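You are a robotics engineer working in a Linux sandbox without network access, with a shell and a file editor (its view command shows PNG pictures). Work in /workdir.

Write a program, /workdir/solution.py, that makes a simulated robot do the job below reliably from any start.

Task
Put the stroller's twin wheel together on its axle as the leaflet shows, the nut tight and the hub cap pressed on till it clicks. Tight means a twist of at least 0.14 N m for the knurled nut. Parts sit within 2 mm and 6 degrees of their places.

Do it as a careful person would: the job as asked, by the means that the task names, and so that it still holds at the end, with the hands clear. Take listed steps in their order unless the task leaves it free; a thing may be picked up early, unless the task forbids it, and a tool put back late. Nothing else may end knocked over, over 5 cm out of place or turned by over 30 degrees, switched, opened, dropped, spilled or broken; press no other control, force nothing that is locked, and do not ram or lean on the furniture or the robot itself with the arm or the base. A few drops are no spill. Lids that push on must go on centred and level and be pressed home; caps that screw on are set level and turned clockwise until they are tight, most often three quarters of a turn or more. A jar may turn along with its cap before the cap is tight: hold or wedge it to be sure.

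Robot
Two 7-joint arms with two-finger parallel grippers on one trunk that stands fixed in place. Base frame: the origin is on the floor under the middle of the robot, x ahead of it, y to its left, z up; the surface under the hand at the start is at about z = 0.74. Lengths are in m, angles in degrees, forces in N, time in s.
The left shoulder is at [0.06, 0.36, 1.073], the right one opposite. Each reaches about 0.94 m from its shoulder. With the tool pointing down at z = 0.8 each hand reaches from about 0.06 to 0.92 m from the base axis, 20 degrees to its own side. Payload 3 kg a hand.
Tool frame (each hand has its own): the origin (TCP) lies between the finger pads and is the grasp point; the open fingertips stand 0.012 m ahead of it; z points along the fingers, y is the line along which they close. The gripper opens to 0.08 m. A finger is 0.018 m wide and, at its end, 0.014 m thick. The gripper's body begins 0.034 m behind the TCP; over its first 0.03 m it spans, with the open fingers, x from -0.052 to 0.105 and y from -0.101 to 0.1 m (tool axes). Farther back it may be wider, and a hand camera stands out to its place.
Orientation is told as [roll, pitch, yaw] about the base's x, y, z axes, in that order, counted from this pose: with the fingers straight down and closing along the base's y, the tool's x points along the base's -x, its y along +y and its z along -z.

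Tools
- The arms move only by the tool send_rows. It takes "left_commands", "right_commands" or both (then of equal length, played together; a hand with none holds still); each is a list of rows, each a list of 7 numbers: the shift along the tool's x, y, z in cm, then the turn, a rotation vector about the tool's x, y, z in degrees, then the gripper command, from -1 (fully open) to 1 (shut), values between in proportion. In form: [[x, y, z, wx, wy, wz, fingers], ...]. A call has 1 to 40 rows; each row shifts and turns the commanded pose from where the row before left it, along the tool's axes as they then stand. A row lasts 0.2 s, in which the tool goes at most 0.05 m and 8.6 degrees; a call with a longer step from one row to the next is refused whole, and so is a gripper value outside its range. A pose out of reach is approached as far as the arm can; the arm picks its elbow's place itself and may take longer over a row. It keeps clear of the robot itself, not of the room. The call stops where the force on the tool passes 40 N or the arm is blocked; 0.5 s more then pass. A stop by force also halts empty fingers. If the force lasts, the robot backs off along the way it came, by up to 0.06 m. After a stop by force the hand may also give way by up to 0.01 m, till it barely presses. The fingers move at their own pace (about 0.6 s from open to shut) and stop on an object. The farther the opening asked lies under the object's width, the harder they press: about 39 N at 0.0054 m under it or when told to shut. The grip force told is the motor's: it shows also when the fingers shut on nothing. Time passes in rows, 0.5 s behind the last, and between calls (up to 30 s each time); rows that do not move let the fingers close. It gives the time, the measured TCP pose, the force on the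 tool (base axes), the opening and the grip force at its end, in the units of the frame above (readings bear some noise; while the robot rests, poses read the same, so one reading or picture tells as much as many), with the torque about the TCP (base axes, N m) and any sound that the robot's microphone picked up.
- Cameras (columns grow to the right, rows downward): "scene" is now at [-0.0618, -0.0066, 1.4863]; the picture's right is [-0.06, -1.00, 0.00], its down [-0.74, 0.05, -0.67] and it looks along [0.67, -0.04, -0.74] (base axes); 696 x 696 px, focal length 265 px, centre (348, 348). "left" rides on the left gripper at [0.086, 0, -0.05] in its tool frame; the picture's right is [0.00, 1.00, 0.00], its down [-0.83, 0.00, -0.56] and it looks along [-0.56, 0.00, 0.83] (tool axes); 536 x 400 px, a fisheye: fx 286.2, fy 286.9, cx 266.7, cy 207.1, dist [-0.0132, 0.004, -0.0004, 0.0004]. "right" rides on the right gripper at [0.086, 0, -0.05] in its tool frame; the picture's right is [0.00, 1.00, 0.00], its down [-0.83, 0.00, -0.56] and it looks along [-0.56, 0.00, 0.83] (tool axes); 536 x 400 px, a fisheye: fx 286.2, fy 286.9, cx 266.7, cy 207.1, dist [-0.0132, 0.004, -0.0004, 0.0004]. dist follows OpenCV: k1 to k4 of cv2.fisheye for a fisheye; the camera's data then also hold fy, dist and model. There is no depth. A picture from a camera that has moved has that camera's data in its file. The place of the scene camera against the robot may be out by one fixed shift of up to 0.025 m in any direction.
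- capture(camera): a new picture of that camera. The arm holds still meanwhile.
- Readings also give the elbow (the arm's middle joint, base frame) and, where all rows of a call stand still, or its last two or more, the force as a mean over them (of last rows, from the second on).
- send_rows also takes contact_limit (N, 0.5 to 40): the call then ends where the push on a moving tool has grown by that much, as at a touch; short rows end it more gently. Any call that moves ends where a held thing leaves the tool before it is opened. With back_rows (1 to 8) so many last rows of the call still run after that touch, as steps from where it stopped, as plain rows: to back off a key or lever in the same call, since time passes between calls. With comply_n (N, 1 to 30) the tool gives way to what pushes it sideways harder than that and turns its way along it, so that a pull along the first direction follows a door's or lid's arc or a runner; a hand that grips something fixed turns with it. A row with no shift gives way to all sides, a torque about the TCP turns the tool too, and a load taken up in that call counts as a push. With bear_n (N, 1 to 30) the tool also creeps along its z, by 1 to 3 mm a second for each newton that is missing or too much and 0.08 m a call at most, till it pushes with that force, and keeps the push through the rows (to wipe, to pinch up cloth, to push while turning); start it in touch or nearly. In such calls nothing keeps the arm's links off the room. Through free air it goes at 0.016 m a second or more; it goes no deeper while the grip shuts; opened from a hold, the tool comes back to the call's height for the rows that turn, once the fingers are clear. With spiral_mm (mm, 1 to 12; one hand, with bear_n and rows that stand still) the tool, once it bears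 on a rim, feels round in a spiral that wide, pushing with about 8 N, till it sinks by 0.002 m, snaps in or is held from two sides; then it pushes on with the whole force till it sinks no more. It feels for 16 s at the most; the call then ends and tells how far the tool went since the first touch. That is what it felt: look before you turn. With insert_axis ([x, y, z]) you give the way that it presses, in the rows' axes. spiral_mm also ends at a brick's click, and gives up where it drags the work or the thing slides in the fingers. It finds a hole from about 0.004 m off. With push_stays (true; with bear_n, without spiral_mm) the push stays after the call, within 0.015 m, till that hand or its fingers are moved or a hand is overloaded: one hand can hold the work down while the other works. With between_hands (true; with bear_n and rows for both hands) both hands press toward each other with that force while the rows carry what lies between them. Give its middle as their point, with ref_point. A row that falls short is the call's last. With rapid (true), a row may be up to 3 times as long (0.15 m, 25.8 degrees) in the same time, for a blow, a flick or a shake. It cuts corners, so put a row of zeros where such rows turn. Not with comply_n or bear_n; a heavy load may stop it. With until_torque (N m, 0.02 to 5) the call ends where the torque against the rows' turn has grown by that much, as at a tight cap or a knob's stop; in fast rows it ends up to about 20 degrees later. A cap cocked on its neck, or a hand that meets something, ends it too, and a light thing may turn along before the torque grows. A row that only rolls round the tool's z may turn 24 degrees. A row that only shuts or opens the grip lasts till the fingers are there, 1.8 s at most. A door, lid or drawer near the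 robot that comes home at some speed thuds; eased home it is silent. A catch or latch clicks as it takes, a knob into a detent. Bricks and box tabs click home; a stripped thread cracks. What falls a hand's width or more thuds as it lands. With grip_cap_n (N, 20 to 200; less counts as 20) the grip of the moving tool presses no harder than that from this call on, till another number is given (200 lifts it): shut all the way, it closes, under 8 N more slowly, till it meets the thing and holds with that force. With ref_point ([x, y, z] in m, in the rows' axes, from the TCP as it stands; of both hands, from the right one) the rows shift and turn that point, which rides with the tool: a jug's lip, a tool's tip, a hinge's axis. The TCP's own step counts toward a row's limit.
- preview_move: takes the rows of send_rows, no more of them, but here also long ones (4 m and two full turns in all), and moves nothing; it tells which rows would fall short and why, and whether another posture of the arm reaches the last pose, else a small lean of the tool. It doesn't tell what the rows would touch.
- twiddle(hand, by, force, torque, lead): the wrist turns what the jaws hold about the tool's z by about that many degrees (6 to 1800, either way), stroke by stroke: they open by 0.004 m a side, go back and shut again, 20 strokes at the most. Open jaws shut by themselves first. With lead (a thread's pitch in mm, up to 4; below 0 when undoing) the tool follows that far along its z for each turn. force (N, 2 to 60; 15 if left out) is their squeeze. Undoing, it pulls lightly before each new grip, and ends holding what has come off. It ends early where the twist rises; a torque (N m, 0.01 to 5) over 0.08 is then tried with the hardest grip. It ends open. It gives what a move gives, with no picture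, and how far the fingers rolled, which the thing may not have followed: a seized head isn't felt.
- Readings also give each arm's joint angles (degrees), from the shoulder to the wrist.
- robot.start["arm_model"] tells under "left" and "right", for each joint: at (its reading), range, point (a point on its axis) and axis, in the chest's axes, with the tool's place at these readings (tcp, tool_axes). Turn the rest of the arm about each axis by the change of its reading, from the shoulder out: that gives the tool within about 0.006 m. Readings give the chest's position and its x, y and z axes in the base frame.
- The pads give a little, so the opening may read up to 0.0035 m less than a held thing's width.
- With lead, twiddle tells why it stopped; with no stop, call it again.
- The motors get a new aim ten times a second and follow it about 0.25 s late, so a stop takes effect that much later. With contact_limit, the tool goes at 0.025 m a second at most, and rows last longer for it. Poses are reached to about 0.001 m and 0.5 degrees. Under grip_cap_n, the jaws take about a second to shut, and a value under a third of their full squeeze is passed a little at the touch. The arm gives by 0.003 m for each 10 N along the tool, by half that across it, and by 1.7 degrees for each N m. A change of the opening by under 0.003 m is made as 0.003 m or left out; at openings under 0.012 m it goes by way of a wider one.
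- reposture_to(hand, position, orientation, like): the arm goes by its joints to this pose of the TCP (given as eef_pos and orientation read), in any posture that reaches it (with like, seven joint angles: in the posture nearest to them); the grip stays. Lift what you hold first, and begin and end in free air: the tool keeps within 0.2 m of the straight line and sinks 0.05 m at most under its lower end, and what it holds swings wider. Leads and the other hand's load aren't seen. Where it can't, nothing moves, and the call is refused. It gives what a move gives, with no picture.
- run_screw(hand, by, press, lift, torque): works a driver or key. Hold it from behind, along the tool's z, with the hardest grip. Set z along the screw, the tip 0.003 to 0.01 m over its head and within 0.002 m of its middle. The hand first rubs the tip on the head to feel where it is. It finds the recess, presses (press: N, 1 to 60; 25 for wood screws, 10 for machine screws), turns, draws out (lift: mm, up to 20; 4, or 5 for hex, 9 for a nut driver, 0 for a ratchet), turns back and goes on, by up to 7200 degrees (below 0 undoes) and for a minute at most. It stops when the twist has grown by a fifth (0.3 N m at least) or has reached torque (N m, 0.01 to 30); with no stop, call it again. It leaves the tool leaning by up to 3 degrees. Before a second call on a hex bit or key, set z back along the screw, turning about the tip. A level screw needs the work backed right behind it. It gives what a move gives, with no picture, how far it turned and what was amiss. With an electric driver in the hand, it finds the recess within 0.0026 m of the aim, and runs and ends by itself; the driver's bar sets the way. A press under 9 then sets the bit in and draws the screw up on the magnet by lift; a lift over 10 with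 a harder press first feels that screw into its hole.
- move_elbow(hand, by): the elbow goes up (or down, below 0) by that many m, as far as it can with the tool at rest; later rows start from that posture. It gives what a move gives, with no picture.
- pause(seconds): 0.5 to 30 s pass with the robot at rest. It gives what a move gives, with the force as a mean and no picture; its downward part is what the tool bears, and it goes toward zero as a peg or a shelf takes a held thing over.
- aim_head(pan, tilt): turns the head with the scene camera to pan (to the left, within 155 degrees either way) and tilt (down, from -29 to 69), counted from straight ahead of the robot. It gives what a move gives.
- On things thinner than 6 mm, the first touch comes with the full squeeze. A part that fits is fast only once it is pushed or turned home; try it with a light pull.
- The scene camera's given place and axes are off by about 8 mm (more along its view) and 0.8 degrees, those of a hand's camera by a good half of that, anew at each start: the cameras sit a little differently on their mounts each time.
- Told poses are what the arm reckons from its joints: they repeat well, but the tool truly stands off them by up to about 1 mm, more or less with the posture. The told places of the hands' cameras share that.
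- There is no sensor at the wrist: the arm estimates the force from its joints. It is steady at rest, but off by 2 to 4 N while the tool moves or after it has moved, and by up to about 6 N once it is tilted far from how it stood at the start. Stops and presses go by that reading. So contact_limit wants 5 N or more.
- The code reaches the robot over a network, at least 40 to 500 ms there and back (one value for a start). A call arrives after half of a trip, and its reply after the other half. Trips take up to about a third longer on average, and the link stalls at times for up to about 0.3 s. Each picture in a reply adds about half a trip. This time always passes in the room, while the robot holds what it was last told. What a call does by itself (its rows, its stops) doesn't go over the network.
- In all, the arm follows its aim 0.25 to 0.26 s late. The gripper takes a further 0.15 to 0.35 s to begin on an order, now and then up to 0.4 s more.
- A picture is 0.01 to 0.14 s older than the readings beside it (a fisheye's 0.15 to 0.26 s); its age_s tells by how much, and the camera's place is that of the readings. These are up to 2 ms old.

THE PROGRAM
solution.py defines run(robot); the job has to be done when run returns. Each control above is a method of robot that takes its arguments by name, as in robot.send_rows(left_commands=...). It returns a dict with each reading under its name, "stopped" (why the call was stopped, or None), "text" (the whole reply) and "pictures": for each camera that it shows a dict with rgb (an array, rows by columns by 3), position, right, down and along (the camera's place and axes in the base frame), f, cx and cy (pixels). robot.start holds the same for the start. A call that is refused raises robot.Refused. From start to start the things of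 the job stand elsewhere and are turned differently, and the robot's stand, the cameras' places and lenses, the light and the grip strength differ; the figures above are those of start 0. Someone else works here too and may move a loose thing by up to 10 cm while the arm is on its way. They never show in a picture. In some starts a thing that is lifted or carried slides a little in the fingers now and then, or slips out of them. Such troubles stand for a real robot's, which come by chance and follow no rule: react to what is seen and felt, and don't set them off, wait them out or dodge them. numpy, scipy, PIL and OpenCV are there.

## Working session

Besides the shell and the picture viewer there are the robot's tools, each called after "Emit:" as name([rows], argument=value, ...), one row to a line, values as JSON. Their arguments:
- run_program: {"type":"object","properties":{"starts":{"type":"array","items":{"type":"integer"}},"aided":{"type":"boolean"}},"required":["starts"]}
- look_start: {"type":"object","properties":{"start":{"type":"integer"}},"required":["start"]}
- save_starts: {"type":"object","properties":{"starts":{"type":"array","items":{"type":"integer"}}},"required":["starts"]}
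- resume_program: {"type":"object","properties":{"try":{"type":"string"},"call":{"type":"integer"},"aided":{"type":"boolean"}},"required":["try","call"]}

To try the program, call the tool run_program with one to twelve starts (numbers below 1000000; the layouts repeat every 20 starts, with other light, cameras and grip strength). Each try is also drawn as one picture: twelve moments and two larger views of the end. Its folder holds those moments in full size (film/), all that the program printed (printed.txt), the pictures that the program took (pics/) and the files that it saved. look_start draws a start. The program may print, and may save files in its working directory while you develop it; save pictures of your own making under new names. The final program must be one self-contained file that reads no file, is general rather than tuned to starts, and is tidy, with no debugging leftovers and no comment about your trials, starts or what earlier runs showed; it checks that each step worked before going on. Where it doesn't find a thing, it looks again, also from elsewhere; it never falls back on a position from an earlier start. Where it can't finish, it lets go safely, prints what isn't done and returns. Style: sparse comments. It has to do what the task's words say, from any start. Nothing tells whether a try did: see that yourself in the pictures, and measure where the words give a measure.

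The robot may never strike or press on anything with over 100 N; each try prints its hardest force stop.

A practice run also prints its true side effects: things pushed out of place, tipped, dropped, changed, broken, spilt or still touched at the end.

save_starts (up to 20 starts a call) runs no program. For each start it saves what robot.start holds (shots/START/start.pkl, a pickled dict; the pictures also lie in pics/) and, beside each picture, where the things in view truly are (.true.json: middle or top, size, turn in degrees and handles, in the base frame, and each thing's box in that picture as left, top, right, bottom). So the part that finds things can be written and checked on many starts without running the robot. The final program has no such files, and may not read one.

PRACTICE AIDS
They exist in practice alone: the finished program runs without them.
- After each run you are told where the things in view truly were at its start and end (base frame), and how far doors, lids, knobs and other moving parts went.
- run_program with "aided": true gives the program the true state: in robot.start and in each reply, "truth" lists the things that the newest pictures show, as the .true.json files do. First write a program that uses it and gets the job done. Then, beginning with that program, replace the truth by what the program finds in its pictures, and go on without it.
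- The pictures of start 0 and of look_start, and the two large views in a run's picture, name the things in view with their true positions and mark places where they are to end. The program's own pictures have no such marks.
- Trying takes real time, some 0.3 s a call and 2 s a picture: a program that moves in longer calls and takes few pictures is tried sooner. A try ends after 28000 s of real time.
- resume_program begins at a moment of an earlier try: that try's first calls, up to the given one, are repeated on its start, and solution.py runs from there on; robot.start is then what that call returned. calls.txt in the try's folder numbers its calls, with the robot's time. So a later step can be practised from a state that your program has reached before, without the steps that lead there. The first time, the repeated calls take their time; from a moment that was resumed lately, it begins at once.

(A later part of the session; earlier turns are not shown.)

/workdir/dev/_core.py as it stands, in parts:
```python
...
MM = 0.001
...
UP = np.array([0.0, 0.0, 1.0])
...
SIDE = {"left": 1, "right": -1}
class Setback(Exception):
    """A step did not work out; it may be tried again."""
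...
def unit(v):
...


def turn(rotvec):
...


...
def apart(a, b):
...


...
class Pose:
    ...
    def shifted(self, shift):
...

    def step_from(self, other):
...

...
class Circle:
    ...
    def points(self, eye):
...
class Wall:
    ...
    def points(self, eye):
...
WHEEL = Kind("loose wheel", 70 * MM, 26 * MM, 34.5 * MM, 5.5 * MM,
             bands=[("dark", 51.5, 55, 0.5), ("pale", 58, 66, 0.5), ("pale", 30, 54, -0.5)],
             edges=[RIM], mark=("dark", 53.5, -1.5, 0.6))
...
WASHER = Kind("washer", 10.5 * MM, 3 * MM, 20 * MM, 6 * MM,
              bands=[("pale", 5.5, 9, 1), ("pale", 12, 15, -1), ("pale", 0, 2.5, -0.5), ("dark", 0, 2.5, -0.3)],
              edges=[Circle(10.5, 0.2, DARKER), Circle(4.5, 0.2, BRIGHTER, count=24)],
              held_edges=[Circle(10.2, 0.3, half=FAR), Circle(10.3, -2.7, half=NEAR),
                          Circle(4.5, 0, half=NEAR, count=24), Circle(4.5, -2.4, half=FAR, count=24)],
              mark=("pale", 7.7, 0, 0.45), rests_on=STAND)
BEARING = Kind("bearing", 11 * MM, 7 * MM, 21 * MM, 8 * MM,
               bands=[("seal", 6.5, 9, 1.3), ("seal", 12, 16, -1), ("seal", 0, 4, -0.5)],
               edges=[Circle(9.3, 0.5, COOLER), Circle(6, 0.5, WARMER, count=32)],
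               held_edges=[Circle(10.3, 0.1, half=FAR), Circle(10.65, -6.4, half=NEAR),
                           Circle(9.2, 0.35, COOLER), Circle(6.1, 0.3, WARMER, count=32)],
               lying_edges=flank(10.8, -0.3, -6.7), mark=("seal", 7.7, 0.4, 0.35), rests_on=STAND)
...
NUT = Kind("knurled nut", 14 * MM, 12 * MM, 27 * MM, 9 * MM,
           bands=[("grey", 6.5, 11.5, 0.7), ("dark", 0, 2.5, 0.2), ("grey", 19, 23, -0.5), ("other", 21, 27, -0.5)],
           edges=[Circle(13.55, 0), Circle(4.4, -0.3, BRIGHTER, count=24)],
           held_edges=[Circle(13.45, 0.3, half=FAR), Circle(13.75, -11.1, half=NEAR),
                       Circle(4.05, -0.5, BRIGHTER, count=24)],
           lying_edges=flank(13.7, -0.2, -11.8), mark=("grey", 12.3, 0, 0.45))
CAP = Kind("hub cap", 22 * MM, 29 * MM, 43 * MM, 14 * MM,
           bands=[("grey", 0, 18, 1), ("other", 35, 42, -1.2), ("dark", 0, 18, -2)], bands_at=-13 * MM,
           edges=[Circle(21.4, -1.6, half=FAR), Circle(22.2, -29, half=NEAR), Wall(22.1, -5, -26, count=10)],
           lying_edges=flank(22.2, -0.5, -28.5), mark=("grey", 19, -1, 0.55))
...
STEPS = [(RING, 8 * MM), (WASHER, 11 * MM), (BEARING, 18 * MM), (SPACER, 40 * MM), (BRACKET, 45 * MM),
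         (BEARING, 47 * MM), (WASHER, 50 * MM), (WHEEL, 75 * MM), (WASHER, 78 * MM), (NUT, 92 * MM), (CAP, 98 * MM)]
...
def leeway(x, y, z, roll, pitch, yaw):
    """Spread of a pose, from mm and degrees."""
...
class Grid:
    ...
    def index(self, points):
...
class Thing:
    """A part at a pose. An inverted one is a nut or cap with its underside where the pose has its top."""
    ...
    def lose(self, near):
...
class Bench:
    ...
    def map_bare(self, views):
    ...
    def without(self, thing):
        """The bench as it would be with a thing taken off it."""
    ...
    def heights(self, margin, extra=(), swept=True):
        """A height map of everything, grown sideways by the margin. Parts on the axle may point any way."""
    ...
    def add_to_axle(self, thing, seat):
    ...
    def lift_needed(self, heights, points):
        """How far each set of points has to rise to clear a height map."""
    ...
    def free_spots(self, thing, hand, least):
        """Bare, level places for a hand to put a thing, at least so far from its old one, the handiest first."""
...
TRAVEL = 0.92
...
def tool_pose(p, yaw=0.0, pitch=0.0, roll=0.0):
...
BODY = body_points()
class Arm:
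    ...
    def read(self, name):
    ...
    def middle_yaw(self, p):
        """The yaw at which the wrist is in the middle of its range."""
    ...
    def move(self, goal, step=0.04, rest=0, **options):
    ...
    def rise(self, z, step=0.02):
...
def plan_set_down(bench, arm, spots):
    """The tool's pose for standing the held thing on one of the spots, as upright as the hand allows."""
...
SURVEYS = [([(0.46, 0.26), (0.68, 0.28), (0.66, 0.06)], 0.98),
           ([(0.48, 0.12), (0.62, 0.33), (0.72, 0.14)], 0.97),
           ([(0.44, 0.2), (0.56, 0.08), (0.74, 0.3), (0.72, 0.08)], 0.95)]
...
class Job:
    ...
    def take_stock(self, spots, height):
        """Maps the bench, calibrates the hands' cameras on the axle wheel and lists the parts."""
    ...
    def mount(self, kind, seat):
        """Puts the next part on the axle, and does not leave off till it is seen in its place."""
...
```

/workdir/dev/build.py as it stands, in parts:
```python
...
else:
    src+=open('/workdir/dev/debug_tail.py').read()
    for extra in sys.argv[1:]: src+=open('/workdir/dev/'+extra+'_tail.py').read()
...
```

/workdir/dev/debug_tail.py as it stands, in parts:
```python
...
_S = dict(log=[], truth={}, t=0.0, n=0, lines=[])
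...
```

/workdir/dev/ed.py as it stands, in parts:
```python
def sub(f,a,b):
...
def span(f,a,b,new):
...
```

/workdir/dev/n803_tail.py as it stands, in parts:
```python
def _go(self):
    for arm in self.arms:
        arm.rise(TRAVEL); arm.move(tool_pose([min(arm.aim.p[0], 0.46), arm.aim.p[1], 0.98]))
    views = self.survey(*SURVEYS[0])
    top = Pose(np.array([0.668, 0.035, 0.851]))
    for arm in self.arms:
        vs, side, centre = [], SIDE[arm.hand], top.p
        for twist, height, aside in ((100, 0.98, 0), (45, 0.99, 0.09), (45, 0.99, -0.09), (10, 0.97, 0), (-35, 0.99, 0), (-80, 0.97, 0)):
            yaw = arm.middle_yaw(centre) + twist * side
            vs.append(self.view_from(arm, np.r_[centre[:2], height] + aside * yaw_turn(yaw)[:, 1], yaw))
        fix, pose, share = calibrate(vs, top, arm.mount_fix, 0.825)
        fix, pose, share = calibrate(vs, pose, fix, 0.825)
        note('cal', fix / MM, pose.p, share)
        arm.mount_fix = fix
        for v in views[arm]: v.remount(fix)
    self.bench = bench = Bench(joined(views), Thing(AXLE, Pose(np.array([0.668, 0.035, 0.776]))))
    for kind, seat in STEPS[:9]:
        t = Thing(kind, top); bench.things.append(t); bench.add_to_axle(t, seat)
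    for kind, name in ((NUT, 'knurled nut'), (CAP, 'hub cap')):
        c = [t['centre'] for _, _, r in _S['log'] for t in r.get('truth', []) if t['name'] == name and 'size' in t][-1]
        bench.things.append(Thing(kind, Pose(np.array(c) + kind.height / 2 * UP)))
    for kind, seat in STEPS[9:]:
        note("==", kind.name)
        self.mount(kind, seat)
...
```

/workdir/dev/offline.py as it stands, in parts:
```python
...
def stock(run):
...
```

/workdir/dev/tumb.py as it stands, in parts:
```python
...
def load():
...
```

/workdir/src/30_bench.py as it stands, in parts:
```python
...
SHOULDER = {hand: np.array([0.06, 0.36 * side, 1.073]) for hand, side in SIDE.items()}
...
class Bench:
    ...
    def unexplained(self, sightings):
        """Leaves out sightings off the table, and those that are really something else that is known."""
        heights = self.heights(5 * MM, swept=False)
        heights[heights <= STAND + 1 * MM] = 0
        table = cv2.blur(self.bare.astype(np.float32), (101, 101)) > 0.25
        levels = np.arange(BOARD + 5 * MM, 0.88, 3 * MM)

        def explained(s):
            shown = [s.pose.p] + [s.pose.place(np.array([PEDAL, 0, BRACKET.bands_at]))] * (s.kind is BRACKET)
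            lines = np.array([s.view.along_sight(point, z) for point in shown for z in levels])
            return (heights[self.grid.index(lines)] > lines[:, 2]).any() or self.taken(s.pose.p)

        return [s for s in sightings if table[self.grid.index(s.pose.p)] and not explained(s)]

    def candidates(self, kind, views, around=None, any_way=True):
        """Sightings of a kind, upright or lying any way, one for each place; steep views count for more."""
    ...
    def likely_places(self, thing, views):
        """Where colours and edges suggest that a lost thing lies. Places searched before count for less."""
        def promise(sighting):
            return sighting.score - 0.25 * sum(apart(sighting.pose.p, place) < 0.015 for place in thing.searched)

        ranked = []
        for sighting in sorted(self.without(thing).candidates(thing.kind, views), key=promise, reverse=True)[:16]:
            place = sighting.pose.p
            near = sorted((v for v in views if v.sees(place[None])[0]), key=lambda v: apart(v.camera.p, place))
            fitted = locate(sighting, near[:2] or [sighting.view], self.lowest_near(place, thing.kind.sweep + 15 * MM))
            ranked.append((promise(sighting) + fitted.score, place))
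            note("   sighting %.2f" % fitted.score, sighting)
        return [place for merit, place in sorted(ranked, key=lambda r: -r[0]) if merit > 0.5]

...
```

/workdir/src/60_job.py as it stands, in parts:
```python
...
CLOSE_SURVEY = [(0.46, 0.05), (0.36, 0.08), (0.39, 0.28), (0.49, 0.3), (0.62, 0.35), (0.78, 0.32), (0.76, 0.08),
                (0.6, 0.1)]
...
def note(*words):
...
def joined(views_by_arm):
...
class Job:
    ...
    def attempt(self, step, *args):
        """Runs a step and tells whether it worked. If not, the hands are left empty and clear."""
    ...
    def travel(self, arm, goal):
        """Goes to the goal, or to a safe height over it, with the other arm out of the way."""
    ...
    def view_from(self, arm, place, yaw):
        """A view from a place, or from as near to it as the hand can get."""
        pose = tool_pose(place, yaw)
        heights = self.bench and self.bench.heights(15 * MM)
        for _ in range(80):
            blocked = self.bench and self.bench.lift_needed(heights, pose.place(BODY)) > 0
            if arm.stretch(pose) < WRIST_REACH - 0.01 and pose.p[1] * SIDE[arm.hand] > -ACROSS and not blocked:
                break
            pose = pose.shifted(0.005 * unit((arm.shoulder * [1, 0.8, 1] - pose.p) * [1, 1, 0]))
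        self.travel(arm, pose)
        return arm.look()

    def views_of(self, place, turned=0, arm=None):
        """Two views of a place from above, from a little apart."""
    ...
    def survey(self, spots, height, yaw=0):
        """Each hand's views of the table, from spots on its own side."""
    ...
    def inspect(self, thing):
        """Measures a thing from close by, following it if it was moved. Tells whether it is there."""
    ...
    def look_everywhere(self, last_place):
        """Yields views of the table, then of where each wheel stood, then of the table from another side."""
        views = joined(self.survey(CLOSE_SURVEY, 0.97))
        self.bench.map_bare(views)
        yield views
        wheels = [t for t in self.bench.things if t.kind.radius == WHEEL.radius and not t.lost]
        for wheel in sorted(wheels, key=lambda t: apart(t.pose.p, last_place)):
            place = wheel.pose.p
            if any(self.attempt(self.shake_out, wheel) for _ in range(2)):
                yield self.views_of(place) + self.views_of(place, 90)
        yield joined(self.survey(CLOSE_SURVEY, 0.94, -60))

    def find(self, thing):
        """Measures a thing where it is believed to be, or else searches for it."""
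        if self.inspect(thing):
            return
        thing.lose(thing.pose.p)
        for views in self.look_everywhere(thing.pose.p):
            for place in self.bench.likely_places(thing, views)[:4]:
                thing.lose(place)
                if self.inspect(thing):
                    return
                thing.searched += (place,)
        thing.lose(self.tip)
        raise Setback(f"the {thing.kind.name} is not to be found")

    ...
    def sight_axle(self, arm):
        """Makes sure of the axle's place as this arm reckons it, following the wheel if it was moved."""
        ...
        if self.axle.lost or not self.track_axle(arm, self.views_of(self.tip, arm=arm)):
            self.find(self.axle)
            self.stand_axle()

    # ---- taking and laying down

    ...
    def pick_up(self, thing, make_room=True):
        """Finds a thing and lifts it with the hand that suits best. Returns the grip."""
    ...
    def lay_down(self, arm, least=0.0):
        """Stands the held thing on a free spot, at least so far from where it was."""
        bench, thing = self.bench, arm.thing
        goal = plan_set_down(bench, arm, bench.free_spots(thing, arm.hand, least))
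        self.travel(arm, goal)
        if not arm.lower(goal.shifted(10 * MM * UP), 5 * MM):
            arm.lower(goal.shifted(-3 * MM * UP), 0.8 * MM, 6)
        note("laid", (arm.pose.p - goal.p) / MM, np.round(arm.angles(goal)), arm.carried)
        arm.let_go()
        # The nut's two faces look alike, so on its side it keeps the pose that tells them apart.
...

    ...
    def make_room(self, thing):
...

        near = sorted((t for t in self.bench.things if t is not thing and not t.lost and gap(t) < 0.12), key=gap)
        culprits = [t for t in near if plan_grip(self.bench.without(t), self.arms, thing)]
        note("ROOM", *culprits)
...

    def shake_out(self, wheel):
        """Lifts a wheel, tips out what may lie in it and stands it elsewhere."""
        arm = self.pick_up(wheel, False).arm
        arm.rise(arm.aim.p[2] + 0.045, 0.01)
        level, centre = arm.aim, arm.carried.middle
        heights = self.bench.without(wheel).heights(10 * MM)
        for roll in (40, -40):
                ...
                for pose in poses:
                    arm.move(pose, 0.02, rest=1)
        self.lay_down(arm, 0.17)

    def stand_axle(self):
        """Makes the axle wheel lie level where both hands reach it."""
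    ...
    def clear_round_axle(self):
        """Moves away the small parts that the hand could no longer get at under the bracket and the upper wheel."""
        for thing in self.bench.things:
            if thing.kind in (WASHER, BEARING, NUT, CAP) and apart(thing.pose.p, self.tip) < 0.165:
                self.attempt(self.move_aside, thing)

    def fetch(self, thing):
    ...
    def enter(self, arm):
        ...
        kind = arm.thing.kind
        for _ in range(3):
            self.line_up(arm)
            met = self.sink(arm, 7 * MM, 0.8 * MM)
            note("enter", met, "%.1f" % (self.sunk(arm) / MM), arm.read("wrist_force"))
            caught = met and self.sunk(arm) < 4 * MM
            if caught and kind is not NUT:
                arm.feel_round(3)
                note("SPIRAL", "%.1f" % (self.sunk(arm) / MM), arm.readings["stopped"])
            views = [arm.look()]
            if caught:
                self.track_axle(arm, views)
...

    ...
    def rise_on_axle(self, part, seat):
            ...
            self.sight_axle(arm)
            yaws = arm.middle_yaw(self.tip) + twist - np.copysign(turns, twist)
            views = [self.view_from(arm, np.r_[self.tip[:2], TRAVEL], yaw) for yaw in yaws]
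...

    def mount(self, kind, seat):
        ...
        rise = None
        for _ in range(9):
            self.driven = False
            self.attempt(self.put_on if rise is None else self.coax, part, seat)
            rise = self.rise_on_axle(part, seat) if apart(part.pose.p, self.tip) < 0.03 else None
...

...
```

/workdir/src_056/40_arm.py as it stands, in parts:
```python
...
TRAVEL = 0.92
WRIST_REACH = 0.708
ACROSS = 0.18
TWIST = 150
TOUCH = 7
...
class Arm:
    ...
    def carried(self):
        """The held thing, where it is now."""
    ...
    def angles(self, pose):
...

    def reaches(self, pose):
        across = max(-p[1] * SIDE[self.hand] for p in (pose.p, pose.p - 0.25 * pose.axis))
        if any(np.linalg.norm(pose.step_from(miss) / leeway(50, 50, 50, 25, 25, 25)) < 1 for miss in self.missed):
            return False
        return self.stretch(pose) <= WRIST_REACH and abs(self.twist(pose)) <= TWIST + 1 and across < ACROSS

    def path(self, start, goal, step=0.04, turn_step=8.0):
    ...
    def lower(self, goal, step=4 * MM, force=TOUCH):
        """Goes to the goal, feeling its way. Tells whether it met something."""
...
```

```bash
cd /workdir/dev; export OMP_NUM_THREADS=1; cat > /tmp/e.py <<'E'
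import sys; sys.path.insert(0,'/workdir/dev')
from ed import *
sub('src/40_arm.py','''WRIST_REACH = 0.708
''','''WRIST_REACH = 0.708
WRIST_NEAREST = 0.335
''')
sub('src/40_arm.py','''    def reaches(self, pose):
        across = max(-p[1] * SIDE[self.hand] for p in (pose.p, pose.p - 0.25 * pose.axis))
        if any(np.linalg.norm(pose.step_from(miss) / leeway(50, 50, 50, 25, 25, 25)) < 1 for miss in self.missed):
            return False
''','''    def folded(self, pose):
        """Whether the wrist would be so near the shoulder that the elbow has to swing out."""
        return apart(pose.p - 0.207 * pose.axis, self.shoulder) < WRIST_NEAREST

    def reaches(self, pose):
        across = max(-p[1] * SIDE[self.hand] for p in (pose.p, pose.p - 0.25 * pose.axis))
        near_misses = (np.linalg.norm(pose.step_from(miss) / leeway(50, 50, 50, 25, 25, 25)) < 1 for miss in self.missed)
        if self.folded(pose) or any(near_misses):
            return False
''')
sub('src/40_arm.py','''near_misses = (np''','''tried = (np''')
sub('src/40_arm.py','''any(near_misses)''','''any(tried)''')
sub('src/60_job.py','''            pose = pose.shifted(0.005 * unit((arm.shoulder * [1, 0.8, 1] - pose.p) * [1, 1, 0]))
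''','''            pose = pose.shifted(0.005 * unit((arm.shoulder * [1, 0.8, 1] - pose.p) * [1, 1, 0]))
        while arm.folded(pose):
            pose = pose.shifted([0.005, 0, 0])
''')
sub('src/60_job.py','''                if self.inspect(thing):
                    return
                thing.searched''','''                if self.attempt(self.inspect, thing) and not thing.lost:
                    return
                thing.searched''')
span('src/60_job.py','''        """Yields views of the table, then''','''        yield joined(self.survey(CLOSE_SURVEY, 0.94, -60))''','''        """Yields views of the table, then of where each large part stood, then of the table from another side."""
        views = joined(self.survey(CLOSE_SURVEY, 0.97))
        self.bench.map_bare(views)
        yield views
        large = [t for t in self.bench.things if t.kind.sweep >= WHEEL.radius and not t.lost]
        for part in sorted(large, key=lambda t: apart(t.pose.p, last_place) - t.kind.sweep):
            place = part.pose.p
            if any(self.attempt(self.shake_out, part) for _ in range(2)):
                yield self.views_of(place) + self.views_of(place, 90)
''')
sub('src/60_job.py','''    def shake_out(self, wheel):
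        """Lifts a wheel, tips out what may lie in it and stands it elsewhere."""
        arm = self.pick_up(wheel, False).arm''','''    def shake_out(self, part):
        """Lifts a large part, tips off what may lie in or on it and stands it elsewhere."""
        arm = self.pick_up(part, False).arm''')
sub('src/60_job.py','''heights = self.bench.without(wheel).heights(10 * MM)''','''heights = self.bench.without(part).heights(10 * MM)''')
sub('src/60_job.py','''        goal = plan_set_down(bench, arm, bench.free_spots(thing, arm.hand, least))
        self.travel(arm, goal)
        if not arm.lower(goal.shifted(10 * MM * UP), 5 * MM):
            arm.lower(goal.shifted(-3 * MM * UP), 0.8 * MM, 6)
        note("laid", (arm.pose.p - goal.p) / MM, np.round(arm.angles(goal)), arm.carried)
''','''        for _ in range(3):
            goal = plan_set_down(bench, arm, bench.free_spots(thing, arm.hand, least))
            self.travel(arm, goal)
            if not arm.lower(goal.shifted(10 * MM * UP), 5 * MM):
                arm.lower(goal.shifted(-3 * MM * UP), 0.8 * MM, 6)
            note("laid", (arm.pose.p - goal.p) / MM, np.round(arm.angles(goal)), arm.carried)
            if arm.pose.p[2] < goal.p[2] + 5 * MM:
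                break
            bench.bare &= apart(bench.grid.points(0), arm.carried.middle) > 0.03
''')
sub('src/60_job.py','''        for thing in self.bench.things:
            if thing.kind in (WASHER, BEARING, NUT, CAP) and apart(thing.pose.p, self.tip) < 0.165:
                self.attempt(self.move_aside, thing)
''','''        for thing in 2 * [t for t in self.bench.things if t.kind in (WASHER, BEARING, NUT, CAP)]:
            if thing.lost:
                self.attempt(self.find, thing)
            if not thing.lost and apart(thing.pose.p, self.tip) < 0.165:
                self.attempt(self.move_aside, thing)
''')
sub('src/60_job.py','''            self.find(self.axle)
            self.stand_axle()

''','''            self.recheck_axle()

    def recheck_axle(self):
        self.find(self.axle)
        self.stand_axle()

''')
sub('src/60_job.py','''        for _ in range(9):
            self.driven = False
''','''        for count in range(9):
            if count % 3 == 2 and rise is None:
                self.attempt(self.recheck_axle)
            self.driven = False
''')
E
python3 /tmp/e.py; cd ..; python3 dev/build.py; awk 'length>120' src/*.py | grep -v note; grep -n "lost=True" src/*.py; for r in 1023 1032 1039; do grep -h " laid " runs/059_start$r/log.txt | sed 's/.*laid \[//; s/\].*\[\([a-z]*\) .*/ \1/' | awk '{printf "%s:%s ", $4, $3}'; echo; done; grep -h " laid " runs/05[0-9]_*/log.txt runs/04[0-9]_*/log.txt 2>/dev/null| sed 's/.*laid \[//; s/\].*\[\([a-z]*\) .*/ \1/' | awk '$3>3{printf "%s:%s ", $4, $3} END{print NR}'
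```

```text
2093 lines
src/30_bench.py:158:                thing = found.pop(0) if found else Thing(kind, Pose(self.centre), lost=True)
washe:0.11 brack:0.2 sleev:-1.35 sleev:-1.01 wheel:-0.29 nut:-0.3 nut:0.08 nut:-0.68 
wheel:0.22 sleev:0.17 sleev:0.39 sleev:0. wheel:17.31 wheel:0.92 wheel:0.01 
wheel:-0.59 sleev:-1.65 sleev:0.41 brack:0.2 wheel:0.22 wheel:0.21 wheel:0.03 wheel:0.12 nut:0. 
brack:4.35 wheel:7.26 wheel:10.31 wheel:17.31 brack:4.41 brack:21.62 brack:33.42 brack:33.57 cap:5.44 140
```

```bash
cd /workdir; cat > dev/b1026_tail.py <<'E'


def _go(self):
    for arm in self.arms:
        arm.rise(TRAVEL); arm.move(tool_pose([min(arm.aim.p[0], 0.46), arm.aim.p[1], 0.98]))
    self.take_stock(*SURVEYS[0]); bench = self.bench
    for kind, seat in STEPS[:2]:
        bench.add_to_axle([t for t in bench.things if t.kind is kind][-1], seat)
    part = [t for t in bench.things if t.kind is BEARING][-1]; part.lose(np.array([0.632, 0.112]))
    note('now', *bench.things)
    self.mount(*STEPS[2])
Job.work = _go
_S['limit'] = 600
E
python3 dev/build.py b1026
```

```text
2106 lines
```

Emit:
resume_program(try="059_start1026", call=224, aided=true)

```text
start 1026: the program ran to its end; ended at 950 s after 497 calls; force stops 0; side effects: none; picture: runs/060_start1026/film.png
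truly, at the start (base frame, m): axle wheel middle [0.482, -0.117, 0.804], turned -137.0 degrees; brake ring middle [0.405, 0.034, 0.744], turned 23.0 degrees; nylon washer middle [0.573, 0.16, 0.759], turned -90.0 degrees; ball bearing middle [0.643, 0.195, 0.761], turned -90.0 degrees; spacer sleeve middle [0.633, 0.151, 0.761], turned 81.0 degrees; ball bearing middle [0.643, 0.255, 0.761], turned -90.0 degrees; nylon washer middle [0.573, 0.215, 0.759], turned -90.0 degrees; loose wheel middle [0.693, -0.265, 0.763], turned -70.0 degrees; nylon washer middle [0.573, 0.27, 0.759], turned -90.0 degrees; leg bracket middle [0.71, 0.063, 0.766], turned -14.0 degrees; knurled nut middle [0.509, 0.018, 0.756], turned 118.0 degrees; hub cap middle [0.574, -0.418, 0.765], turned 104.0 degrees; blue work board middle [0.658, -0.065, 0.749], turned -90.0 degrees
truly, at the end (base frame, m): axle wheel middle [0.41, 0.12, 0.797], turned -137.0 degrees; brake ring middle [0.41, 0.12, 0.77], turned 19.0 degrees; nylon washer middle [0.41, 0.12, 0.775], turned -138.0 degrees; ball bearing middle [0.409, 0.12, 0.78], turned -153.0 degrees; spacer sleeve middle [0.633, 0.151, 0.761], turned 81.0 degrees; ball bearing middle [0.643, 0.255, 0.761], turned -90.0 degrees; nylon washer middle [0.573, 0.215, 0.759], turned -90.0 degrees; loose wheel middle [0.693, -0.265, 0.763], turned -70.0 degrees; nylon washer middle [0.573, 0.27, 0.759], turned -90.0 degrees; leg bracket middle [0.689, 0.016, 0.766], turned -14.0 degrees; knurled nut middle [0.509, 0.018, 0.756], turned 118.0 degrees; hub cap middle [0.574, -0.418, 0.765], turned 104.0 degrees; blue work board middle [0.658, -0.065, 0.749], turned -90.0 degrees
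The twin wheel is assembled, with the nut tight and the cap clicked on.
cpu 53 s; flags:  spirals 0
```

```bash
cd /workdir; grep -E "grip|laid|tilt|inspect" runs/060_start1026/log.txt | sed -e 's/ q0.00//; s/axleyaw [^ ]*//g' | tr -s ' ' | cut -c1-95 | head -40 | awk 'NR>2'; cat > /tmp/t.py <<'E'
import sys; sys.path.insert(0,'/workdir/dev')
from offline import *
for run in sys.argv[1:]:
    log=pickle.load(open(f'/workdir/runs/{run}/tap.pkl','rb'))
    for h in ('left','right'):
        J=np.array([r[h+'_joint angles'] for _,_,r in log if h+'_joint angles' in r]); E=np.array([r[h+'_elbow'] for _,_,r in log if h+'_elbow' in r])
        print(run,h,'j4max %.0f |j3|max %.0f |elbow y| max %.2f'%(J[:,3].max(),np.abs(J[:,2]).max(),np.abs(E[:,1]).max()))
E
cd dev; python3 /tmp/t.py 060_start1026 058_start831 059_start1039 059_start1032
```

```text
 417 #99 p25 inspect
 424 #107 p27 inspect [brack 0.710,0.062,0.7660 t0 q0.61 err 0.9,-1.5,0.0 T2]
 424 #107 p27 grip left [-29. -0. -0.] open 0.056 firm 1 gr 0 cost 0.1 [brack 0.710,0.062,0.766
 463 #126 p28 laid [0.3 0.02 0.12] [-29. 0. 0.] [brack 0.406,-0.090,0.7561 t0 err -302.7,-153.0
 475 #137 p30 inspect
 481 #144 p32 inspect [beari 0.510,0.015,0.7611 t90 q0.21 err 188.5,93.2,-10.9 T2]
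 568 #216 p50 inspect [beari 0.378,-0.099,0.7435 t0 q0.10 err 56.6,-21.3,-28.5 T2] [beari 0.400
 576 #223 p52 inspect [beari 0.376,-0.106,0.7610 t90 q0.11 err 54.8,-28.1,-11.0 T2] [beari 0.42
 589 #233 p54 inspect [beari 0.840,0.432,0.7615 t0 q0.03 err 196.7,177.4,0.5 T0] [beari 0.861,0
 596 #240 p56 inspect [beari 0.787,0.340,0.7622 t98 q0.35 err 143.7,85.1,1.2 T0] [beari 0.842,0
 602 #246 p58 inspect [beari 0.498,0.223,0.7564 t111 q0.16 err -144.7,-32.4,-4.6 T0] [beari 0.5
 610 #253 p60 inspect [beari 0.498,0.283,0.7680 t76 q0.18 err -144.6,28.3,7.0 T0] [beari 0.505,
 616 #259 p62 inspect [beari 0.496,-0.114,0.7611 t90 q0.40 err 174.7,-35.9,-10.9 T2]
 624 #267 p64 inspect [beari 0.512,0.020,0.7690 t90 q0.15 err 191.4,98.1,-3.0 T2]
 636 #277 p66 inspect [wheel 0.608,-0.083,0.8070 t0 q1.01 err 0.7,-0.4,0.0 T0]
 636 #277 p66 grip right [70. -0. 0.] open 0.026 firm 1 gr 0 cost 0.0 [wheel 0.608,-0.083,0.807
 654 #287 p67 tilt 40
 660 #291 p67 tilt -40
 676 #299 p67 laid [ 0.16 -0.12 0.31] [70. -0. -0.] [wheel 0.410,0.120,0.7973 t0 err -197.0,202
 707 #324 p73 inspect [beari 0.374,-0.103,0.7535 t0 q0.07 err 53.1,-24.9,-18.5 T2] [beari 0.396
 714 #331 p75 inspect [beari 0.369,-0.104,0.7690 t90 q0.11 err 48.3,-26.3,-3.0 T2] [beari 0.415
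 727 #341 p77 inspect [beari 0.688,0.335,0.7570 t76 q0.31 err 45.4,80.0,-4.0 T0] [beari 0.691,0
 734 #348 p79 inspect [beari 0.806,0.430,0.7510 t90 q0.03 err 162.7,175.4,-10.0 T0]
 742 #354 p81 inspect [beari 0.834,0.284,0.7610 t90 q0.30 err 190.9,29.1,-0.0 T0] [beari 0.849,
 748 #361 p83 inspect [beari 0.833,0.283,0.7691 t90 q0.35 err 189.7,27.7,8.1 T0] [beari 0.856,0
 755 #367 p85 inspect [beari 0.856,0.171,0.7509 t90 q0.22 err 212.9,-83.7,-10.1 T0]
 761 #374 p87 inspect [beari 0.856,0.171,0.7510 t90 q0.32 err 212.9,-83.6,-10.0 T0] [beari 0.85
 776 #385 p89 inspect [brack 0.409,-0.089,0.7560 t8 q0.61 err 4.0,-0.5,-0.0 T2]
 776 #385 p89 grip left [-183. 8. 0.] open 0.056 firm 1 gr 0 cost 3.0 [brack 0.409,-0.089,0.756
 804 #400 p90 tilt -40
 825 #409 p90 laid [-1. -0.67 0.4 ] [-183. 6. 0.] [brack 0.691,0.015,0.7664 t0 err 286.0,104.4,
 868 #442 p96 inspect [beari 0.318,0.102,0.7435 t0 q0.92 err -0.2,-0.6,0.5 T180] [beari 0.366,0
 868 #442 p96 grip right [30. 0. 0.] open 0.039 firm 1 gr 1 cost 3.3 [beari 0.318,0.102,0.7435 
 924 #481 p100 entered? off 0.2 sunk 7.8 tilt 0.4
 943 #494 p102 dz -0.4 dxy 0.1 tilt 4.4 share 0.76 colour 1.00
 943 #494 p102 dz -0.4 dxy 0.1 tilt 4.4 share 0.76 colour 1.00
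 943 #494 p102 dz -0.3 dxy 0.1 tilt 7.9 share 0.74 colour 1.00
 943 #494 p102 dz -0.5 dxy 0.1 tilt 7.3 share 0.76 colour 1.00
060_start1026 left j4max 163 |j3|max 50 |elbow y| max 0.41
060_start1026 right j4max 164 |j3|max 32 |elbow y| max 0.41
058_start831 left j4max 164 |j3|max 45 |elbow y| max 0.42
058_start831 right j4max 163 |j3|max 26 |elbow y| max 0.42
059_start1039 left j4max 163 |j3|max 50 |elbow y| max 0.39
059_start1039 right j4max 164 |j3|max 34 |elbow y| max 0.41
059_start1032 left j4max 163 |j3|max 92 |elbow y| max 0.41
059_start1032 right j4max 164 |j3|max 51 |elbow y| max 0.42
```

```bash
cd /workdir/dev; export OMP_NUM_THREADS=1; cat > /tmp/e.py <<'E'
import sys; sys.path.insert(0,'/workdir/dev')
from ed import *
span('src/60_job.py','''        arm.rise(arm.aim.p[2] + 0.045, 0.01)
        level, centre''','''        self.lay_down(arm, 0.17)''','''        heights, tilted = self.bench.without(part).heights(10 * MM), False
        while not tilted and arm.aim.p[2] < TRAVEL:
            arm.rise(arm.aim.p[2] + 0.045, 0.01)
            level, centre = arm.aim, arm.carried.middle
            for roll in (40, -40):
                poses = [Pose(centre + R @ (level.p - centre), R @ level.R)
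                         for R in (turn(np.radians(k * roll) * level.R[:, 0]) for k in (0.5, 1, 0.5, 0))]
                if all(arm.reaches(p) and self.bench.lift_needed(heights, p.place(BODY)) < 0 for p in poses):
                    note("tilt", roll)
                    tilted = True
                    for pose in poses:
                        arm.move(pose, 0.02, rest=1)
''')
sub('src/60_job.py','while not tilted and arm.aim.p[2] < TRAVEL:\n','for _ in range(3):\n')
sub('src/60_job.py','''                        arm.move(pose, 0.02, rest=1)
''','''                        arm.move(pose, 0.02, rest=1)
            if tilted:
                break
''')
E
python3 /tmp/e.py; cat > /tmp/t.py <<'E'
import sys,glob; sys.path.insert(0,'/workdir/dev')
from offline import *
for f in sorted(glob.glob('/workdir/runs/05[39]_*/tap.pkl')):
    run=f.split('/')[-2]
    if run[-4:] in ('1026','1023'): continue
    log=pickle.load(open(f,'rb'))
    for h in ('left','right'):
        last=-99
        for n,(name,k,r) in enumerate(log):
            J=r.get(h+'_joint angles')
            if J is not None and (abs(J[2])>62 or abs(r[h+'_elbow'][1])>0.47 or J[3]>168):
                if n-last>15: print(run,h,n,np.round(r[h+'_eef_pos'],2).tolist(),np.round(r[h+'_orientation']).astype(int).tolist(),np.round(J).astype(int).tolist(),np.round(r[h+'_elbow'],2).tolist())
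                last=n
E
python3 /tmp/t.py | head -30
```

```text
059_start1032 left 950 [0.45, 0.08, 0.92] [0, 0, 94] [122, 45, -88, 136, 57, 58, 91] [0.01, 0.12, 1.29]
```

```bash
cd /workdir/dev; python3 - <<'E'
import sys; sys.path.insert(0,'/workdir/dev')
from ed import *
sub('src/60_job.py','yaws = arm.middle_yaw(self.tip) + twist - np.copysign(turns, twist)','yaws = arm.middle_yaw(self.tip) + np.clip(twist - np.copysign(turns, twist), -140, 140)')
s=open('/workdir/dev/n803_tail.py').read().replace('0.668, 0.035, 0.851','0.479, 0.027, 0.841').replace('0.825','0.815').replace('0.668, 0.035, 0.776','0.479, 0.027, 0.766').replace('STEPS[:9]','STEPS[:10]').replace('STEPS[9:]','STEPS[10:]')
a=s.index("    for kind, name in"); b=s.index("    for kind, seat in STEPS[10:]")
s=s[:a]+"    bench.things += [Thing(CAP, Pose(np.array([0.563, -0.071, 0.779])), lost=True)]\n"+s[b:]
open('/workdir/dev/c1023_tail.py','w').write(s.replace("= 420","= 600"))
E
cd ..; python3 dev/build.py c1023
```

```text
2123 lines
```

Emit:
resume_program(try="059_start1023", call=1364, aided=true)

```text
start 1023: the program ran to its end; ended at 2615 s after 451 calls; force stops 0; side effects: none; picture: runs/061_start1023/film.png
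truly, at the start (base frame, m): axle wheel middle [0.668, 0.035, 0.807], turned -90.0 degrees; brake ring middle [0.585, 0.17, 0.754], turned -171.0 degrees; nylon washer middle [0.623, 0.26, 0.759], turned -90.0 degrees; ball bearing middle [0.693, 0.295, 0.761], turned -90.0 degrees; spacer sleeve middle [0.874, 0.258, 0.746], turned -91.0 degrees; ball bearing middle [0.693, 0.355, 0.761], turned -90.0 degrees; nylon washer middle [0.623, 0.315, 0.759], turned -90.0 degrees; loose wheel middle [0.767, -0.177, 0.763], turned -122.0 degrees; nylon washer middle [0.623, 0.37, 0.759], turned -90.0 degrees; leg bracket middle [0.821, 0.135, 0.766], turned 108.0 degrees; knurled nut middle [0.552, -0.035, 0.753], turned 58.0 degrees; hub cap middle [0.706, -0.323, 0.765], turned 47.0 degrees; blue work board middle [0.708, 0.035, 0.749], turned -90.0 degrees
truly, at the end (base frame, m): axle wheel middle [0.479, 0.027, 0.797], turned -160.0 degrees; brake ring middle [0.48, 0.027, 0.77], turned 86.0 degrees; loose wheel middle [0.479, 0.027, 0.828], turned -165.0 degrees; leg bracket middle [0.481, 0.026, 0.795], turned 157.0 degrees; knurled nut middle [0.479, 0.027, 0.852], turned 144.0 degrees; hub cap middle [0.51, 0.005, 0.852], turned 53.0 degrees
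Not finished: the hub cap could not be put in its place. Still to go on: hub cap.
cpu 51 s; flags: #221 p57 re is no room to grip the hub cap | #241 p63 re is no room to grip the hub cap | #267 p71 re is no room to grip the hub cap | #296 p79 re is no room to grip the hub cap | #332 p89 re is no room to grip the hub cap | #365 p99 re is no room to grip the hub cap | #392 p107 re is no room to grip the hub cap | #421 p115 re is no room to grip the hub cap | #447 p123 re is no room to grip the hu spirals 0
```

```bash
cd /workdir; grep -E "grip|laid|tilt|inspect|ROOM" runs/061_start1023/log.txt | sed -e 's/ q0.00//; s/axleyaw [^ ]*//g' | tr -s ' ' | cut -c1-110 | head -24 | tail -12; cd dev; export OMP_NUM_THREADS=1; python3 crop.py 3 330 061_start1023:52 061_start1023:55 061_start1023:56
```

```text
2368 #221 p57 SETBACK there is no room to grip the hub cap
2384 #235 p61 inspect [cap 1.029,0.339,0.7616 t31 q0.43 err 519.0,334.5,-90.4 T46]
2384 #235 p61 ROOM
2389 #241 p63 inspect [cap 1.029,0.340,0.7623 t32 q0.53 err 519.5,335.3,-89.7 T46]
2389 #241 p63 SETBACK there is no room to grip the hub cap
2397 #248 p65 inspect [wheel 0.480,0.027,0.7970 t0 q0.82 err 0.7,-0.1,0.0 T0]
2410 #261 p69 inspect [cap 1.027,0.342,0.7609 t27 q0.44 err 517.0,337.3,-91.1 T46]
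2410 #261 p69 ROOM
2416 #267 p71 inspect [cap 1.027,0.341,0.7630 t33 q0.50 err 517.1,335.6,-89.0 T46]
2416 #267 p71 SETBACK there is no room to grip the hub cap
2434 #282 p75 inspect [cap 1.028,0.339,0.7625 t30 q0.40 err 517.5,334.3,-89.5 T46]
2441 #289 p77 inspect [cap 1.036,0.347,0.7596 t16 q0.47 err 525.5,341.7,-92.4 T46]
```

View /tmp/a.png

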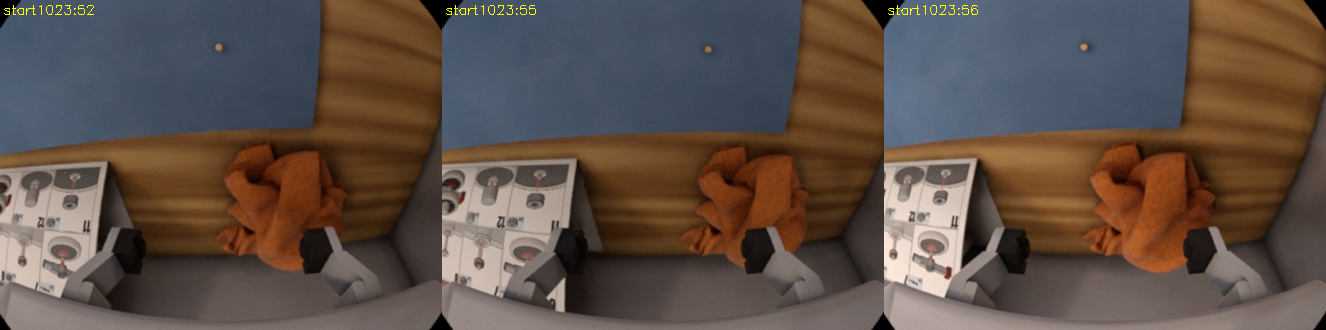

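```bash
cd /workdir/dev; export OMP_NUM_THREADS=1; grep -E "sighting" ../runs/061_start1023/log.txt | head -16 | awk '{printf "%s %s %s; ", $5,$7,$9}'; echo; grep -E "inspect" ../runs/061_start1023/log.txt | head -12 | cut -c1-70; cat > /tmp/t.py <<'E'
import sys; sys.path.insert(0,'/workdir/dev')
from offline import *
job=stock('059_start1023'); b=job.bench
print(b.back)
for x in (0.9,0.93,0.96,0.99,1.02,1.05):
    print(x,[ '%.3f%s'%(b.fixed[b.grid.index(np.array([x,y]))],'b' if b.bare[b.grid.index(np.array([x,y]))] else ' ') for y in (0.28,0.31,0.34,0.37,0.40,0.43,0.46)])
E
python3 /tmp/t.py
```

```text
0.35 0.480,-0.554,0.7515 q0.35; 0.34 0.408,-0.552,0.7515 q0.33; 0.05 0.452,0.193,0.7515 q0.33; 0.18 0.530,0.221,0.7515 q0.32; 0.34 0.560,0.004,0.7515 q0.29; 0.06 0.474,0.267,0.7515 q0.29; 0.13 0.404,0.119,0.7515 q0.29; 0.24 0.412,0.074,0.7515 q0.27; 0.18 0.552,0.319,0.7515 q0.25; 0.37 0.875,0.361,0.7515 q0.25; 0.08 0.400,-0.258,0.7515 q0.25; 0.27 0.564,-0.554,0.7515 q0.24; 0.35 0.278,0.053,0.7515 q0.24; 0.39 1.012,0.308,0.7515 q0.23; 0.33 0.887,0.431,0.7515 q0.22; 0.30 0.904,0.310,0.7515 q0.20; 
2207 #89 p21 inspect [cap 0.561,0.006,0.7617 t89 q0.29 err 50.8,1.0,-9
2214 #96 p23 inspect [cap 0.552,0.020,0.7618 t18 q0.29 err 42.4,14.8,-
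2303 #163 p41 inspect [cap 0.404,-0.568,0.7638 t37 q0.29 err -106.4,-5
2310 #170 p43 inspect [cap 0.413,-0.577,0.7603 t16 q0.21 err -96.7,-58
2317 #177 p45 inspect [cap 0.405,-0.570,0.7628 t33 q0.22 err -104.6,-5
2325 #184 p47 inspect [cap 0.410,-0.578,0.7602 t18 q0.26 err -100.3,-5
2337 #193 p49 inspect [cap 0.551,-0.012,0.7545 t0 q0.29 err 40.8,-16.6
2346 #201 p51 inspect [cap 0.554,-0.018,0.7622 t90 q0.25 err 44.3,-22.
2356 #209 p53 inspect [cap 0.891,0.366,0.7645 t0 q0.37 err 381.3,361.4
2362 #215 p55 inspect [cap 1.030,0.340,0.7622 t33 q0.52 err 519.7,335.
2368 #221 p57 inspect [cap 1.030,0.340,0.7623 t33 q0.54 err 519.6,335.
2384 #235 p61 inspect [cap 1.029,0.339,0.7616 t31 q0.43 err 519.0,334.
0.858
0.9 ['0.740b', '0.740b', '0.740b', '0.740b', '0.740b', '0.745 ', '0.740b']
0.93 ['0.740b', '0.740b', '0.740b', '0.754 ', '0.762 ', '0.778 ', '0.765 ']
0.96 ['0.740b', '0.740b', '0.740b', '0.774 ', '0.796 ', '0.813 ', '0.795 ']
0.99 ['0.740b', '0.740b', '0.740b', '0.774b', '0.813 ', '0.836b', '0.797 ']
1.02 ['0.740b', '0.740b', '0.740b', '0.774b', '0.813 ', '0.840 ', '0.802b']
1.05 ['0.740b', '0.740b', '0.758 ', '0.789 ', '0.820b', '0.840 ', '0.810 ']
```

```bash
cd /workdir/dev; python3 - <<'E'
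import sys; sys.path.insert(0,'/workdir/dev')
from ed import *
sub('src/30_bench.py','''        """Leaves out sightings off the table, and those that are really something else that is known."""''','''        """Leaves out sightings off the table or out of reach, and those that are something else that is known."""''')
sub('src/30_bench.py','''        table = cv2.blur(self.bare.astype(np.float32), (101, 101)) > 0.25
''','''        table = cv2.blur(self.bare.astype(np.float32), (101, 101)) > 0.25
        table &= np.minimum(*(apart(self.grid.points(0), shoulder) for shoulder in SHOULDER.values())) < 0.94
''')
sub('src/30_bench.py','sighting.score - 0.25 * sum(','sighting.score - 0.15 * sum(')
sub('src/30_bench.py','''        ranked = []
        for sighting in sorted(self.without(thing).candidates(thing.kind, views), key=promise, reverse=True)[:16]:
''','''        ranked, found = [], [s for s in self.without(thing).candidates(thing.kind, views) if s.score > 0.27]
        for sighting in sorted(found, key=promise, reverse=True)[:16]:
''')
sub('src/60_job.py','''        culprits = [t for t in near''','''        if not near:
            # With nothing near it and still no grip, it may well be a look-alike.
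            thing.searched += (thing.pose.p,) * 3
            thing.lose(self.tip)
            raise Setback(f"the {thing.kind.name} is out of reach")
        culprits = [t for t in near''')
E
cd ..; python3 dev/build.py c1023
```

```text
2129 lines
```

Emit:
resume_program(try="059_start1023", call=1364, aided=true)

```text
start 1023: the program ran to its end; ended at 2829 s after 601 calls; force stops 0; side effects: none; picture: runs/062_start1023/film.png
truly, at the start (base frame, m): axle wheel middle [0.668, 0.035, 0.807], turned -90.0 degrees; brake ring middle [0.585, 0.17, 0.754], turned -171.0 degrees; nylon washer middle [0.623, 0.26, 0.759], turned -90.0 degrees; ball bearing middle [0.693, 0.295, 0.761], turned -90.0 degrees; spacer sleeve middle [0.874, 0.258, 0.746], turned -91.0 degrees; ball bearing middle [0.693, 0.355, 0.761], turned -90.0 degrees; nylon washer middle [0.623, 0.315, 0.759], turned -90.0 degrees; loose wheel middle [0.767, -0.177, 0.763], turned -122.0 degrees; nylon washer middle [0.623, 0.37, 0.759], turned -90.0 degrees; leg bracket middle [0.821, 0.135, 0.766], turned 108.0 degrees; knurled nut middle [0.552, -0.035, 0.753], turned 58.0 degrees; hub cap middle [0.706, -0.323, 0.765], turned 47.0 degrees; blue work board middle [0.708, 0.035, 0.749], turned -90.0 degrees
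truly, at the end (base frame, m): axle wheel middle [0.416, 0.014, 0.797], turned 151.0 degrees; brake ring middle [0.416, 0.014, 0.77], turned 38.0 degrees; loose wheel middle [0.417, 0.014, 0.828], turned 131.0 degrees; leg bracket middle [0.417, 0.013, 0.795], turned 119.0 degrees; knurled nut middle [0.416, 0.014, 0.852], turned 95.0 degrees; hub cap middle [0.411, -0.02, 0.854], turned -30.0 degrees; blue work board middle [0.708, 0.035, 0.749], turned -90.0 degrees
File "solution.py", line 1148, in move
    return self.send(steps + [np.zeros(6)] * rest, **options)
           ~~~~~~~~~^^^^^^^^^^^^^^^^^^^^^^^^^^^^^^^^^^^^^^^^^
  File "solution.py", line 1117, in send
    stopped = self.call(self.robot.send_rows, **{f"{self.hand}_commands": rows[first:first + 40]}, **options)
  File "solution.py", line 1098, in call
    reply = control(**arguments)
  File "solution.py", line 2080, in call
    if _S['n'] > _S.get('limit', 1600): raise TimeoutError('call limit')
                                        ^^^^^^^^^^^^^^^^^^^^^^^^^^^^^^^^
TimeoutError: call limit

cpu 55 s; flags: #178 p45  hub cap is out of reach | #356 p88  twin wheel slipped out of the fingers | #457 p111  twin wheel slipped out of the fingers | #566 p139  hub cap is not to be found spirals 0
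```

```bash
cd /workdir; grep -E "grip|laid|tilt |ROOM|SETBACK|took|touch|!!" runs/062_start1023/log.txt | sed -e 's/ q0.00//; s/axleyaw [^ ]*//g' | tr -s ' ' | cut -c1-120 | head -24; grep -B1 "out of reach" runs/062_start1023/log.txt | head -1 | cut -c1-100;  grep -E "inspect" runs/062_start1023/log.txt | awk '$2=="#178"' | cut -c1-90; p=$(grep -m1 "took" runs/062_start1023/log.txt | awk '{print substr($3,2)}'); cd dev; export OMP_NUM_THREADS=1; python3 crop.py 3 330 062_start1023:$((p-1)) 062_start1023:$p 062_start1023:45
```

```text
2317 #178 p45 SETBACK the hub cap is out of reach
2338 #195 p49 dz -0.7 dxy 0.3 tilt 2.2 share 0.14 colour 0.40
2338 #195 p49 dz 6.8 dxy 0.4 tilt 12.9 share 0.23 colour 0.56
2338 #195 p49 dz 14.6 dxy 0.4 tilt 12.9 share 0.18 colour 0.57
2338 #195 p49 dz 12.2 dxy 0.5 tilt 0.7 share 0.22 colour 0.66
2346 #202 p51 dz -1.0 dxy 0.2 tilt 1.2 share 0.18 colour 0.45
2346 #202 p51 dz 6.1 dxy 0.4 tilt 15.4 share 0.23 colour 0.43
2346 #202 p51 dz 7.3 dxy 0.2 tilt 13.9 share 0.23 colour 0.66
2346 #202 p51 dz 7.1 dxy 0.2 tilt 12.7 share 0.21 colour 0.51
2358 #211 p53 dz -0.3 dxy 0.6 tilt 1.9 share 0.17 colour 0.36
2358 #211 p53 dz 6.6 dxy 0.1 tilt 14.4 share 0.20 colour 0.71
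2358 #211 p53 dz 14.0 dxy 0.5 tilt 12.7 share 0.19 colour 0.73
2358 #211 p53 dz 8.4 dxy 0.2 tilt 11.1 share 0.28 colour 0.83
2508 #340 p87 grip left [-80. -0. 0.] open 0.045 firm 1 gr 0 cost 0.0 [wheel 0.480,0.027,0.7970 t0 err 0.5,-0.1,0.0 T0]
2524 #349 p88 took 0.0274 [wheel 0.479,0.027,0.8162 t0 err 0.4,0.1,19.2 T0]
2526 #350 p88 tilt 40
2531 #354 p88 tilt -40
2534 #356 p88 !! stopped in row 4 (left hand): the held thing left the tool; the commanded pose is now the measured one 
2534 #356 p88 SETBACK the twin wheel slipped out of the fingers
2629 #441 p110 grip left [-90. -0. 0.] open 0.045 firm 1 gr 0 cost 0.0 [wheel 0.448,0.021,0.7970 t0 err -0.0,-0.3,0.0 T0
2646 #450 p111 took 0.0274 [wheel 0.448,0.021,0.8165 t0 err -0.1,-0.5,19.5 T0]
2647 #451 p111 tilt 40
2653 #455 p111 tilt -40
2656 #457 p111 !! stopped in row 4 (left hand): the held thing left the tool; the commanded pose is now the measured one
2317 #178 p45 mouth facing -0.44 ratio 0.98
```

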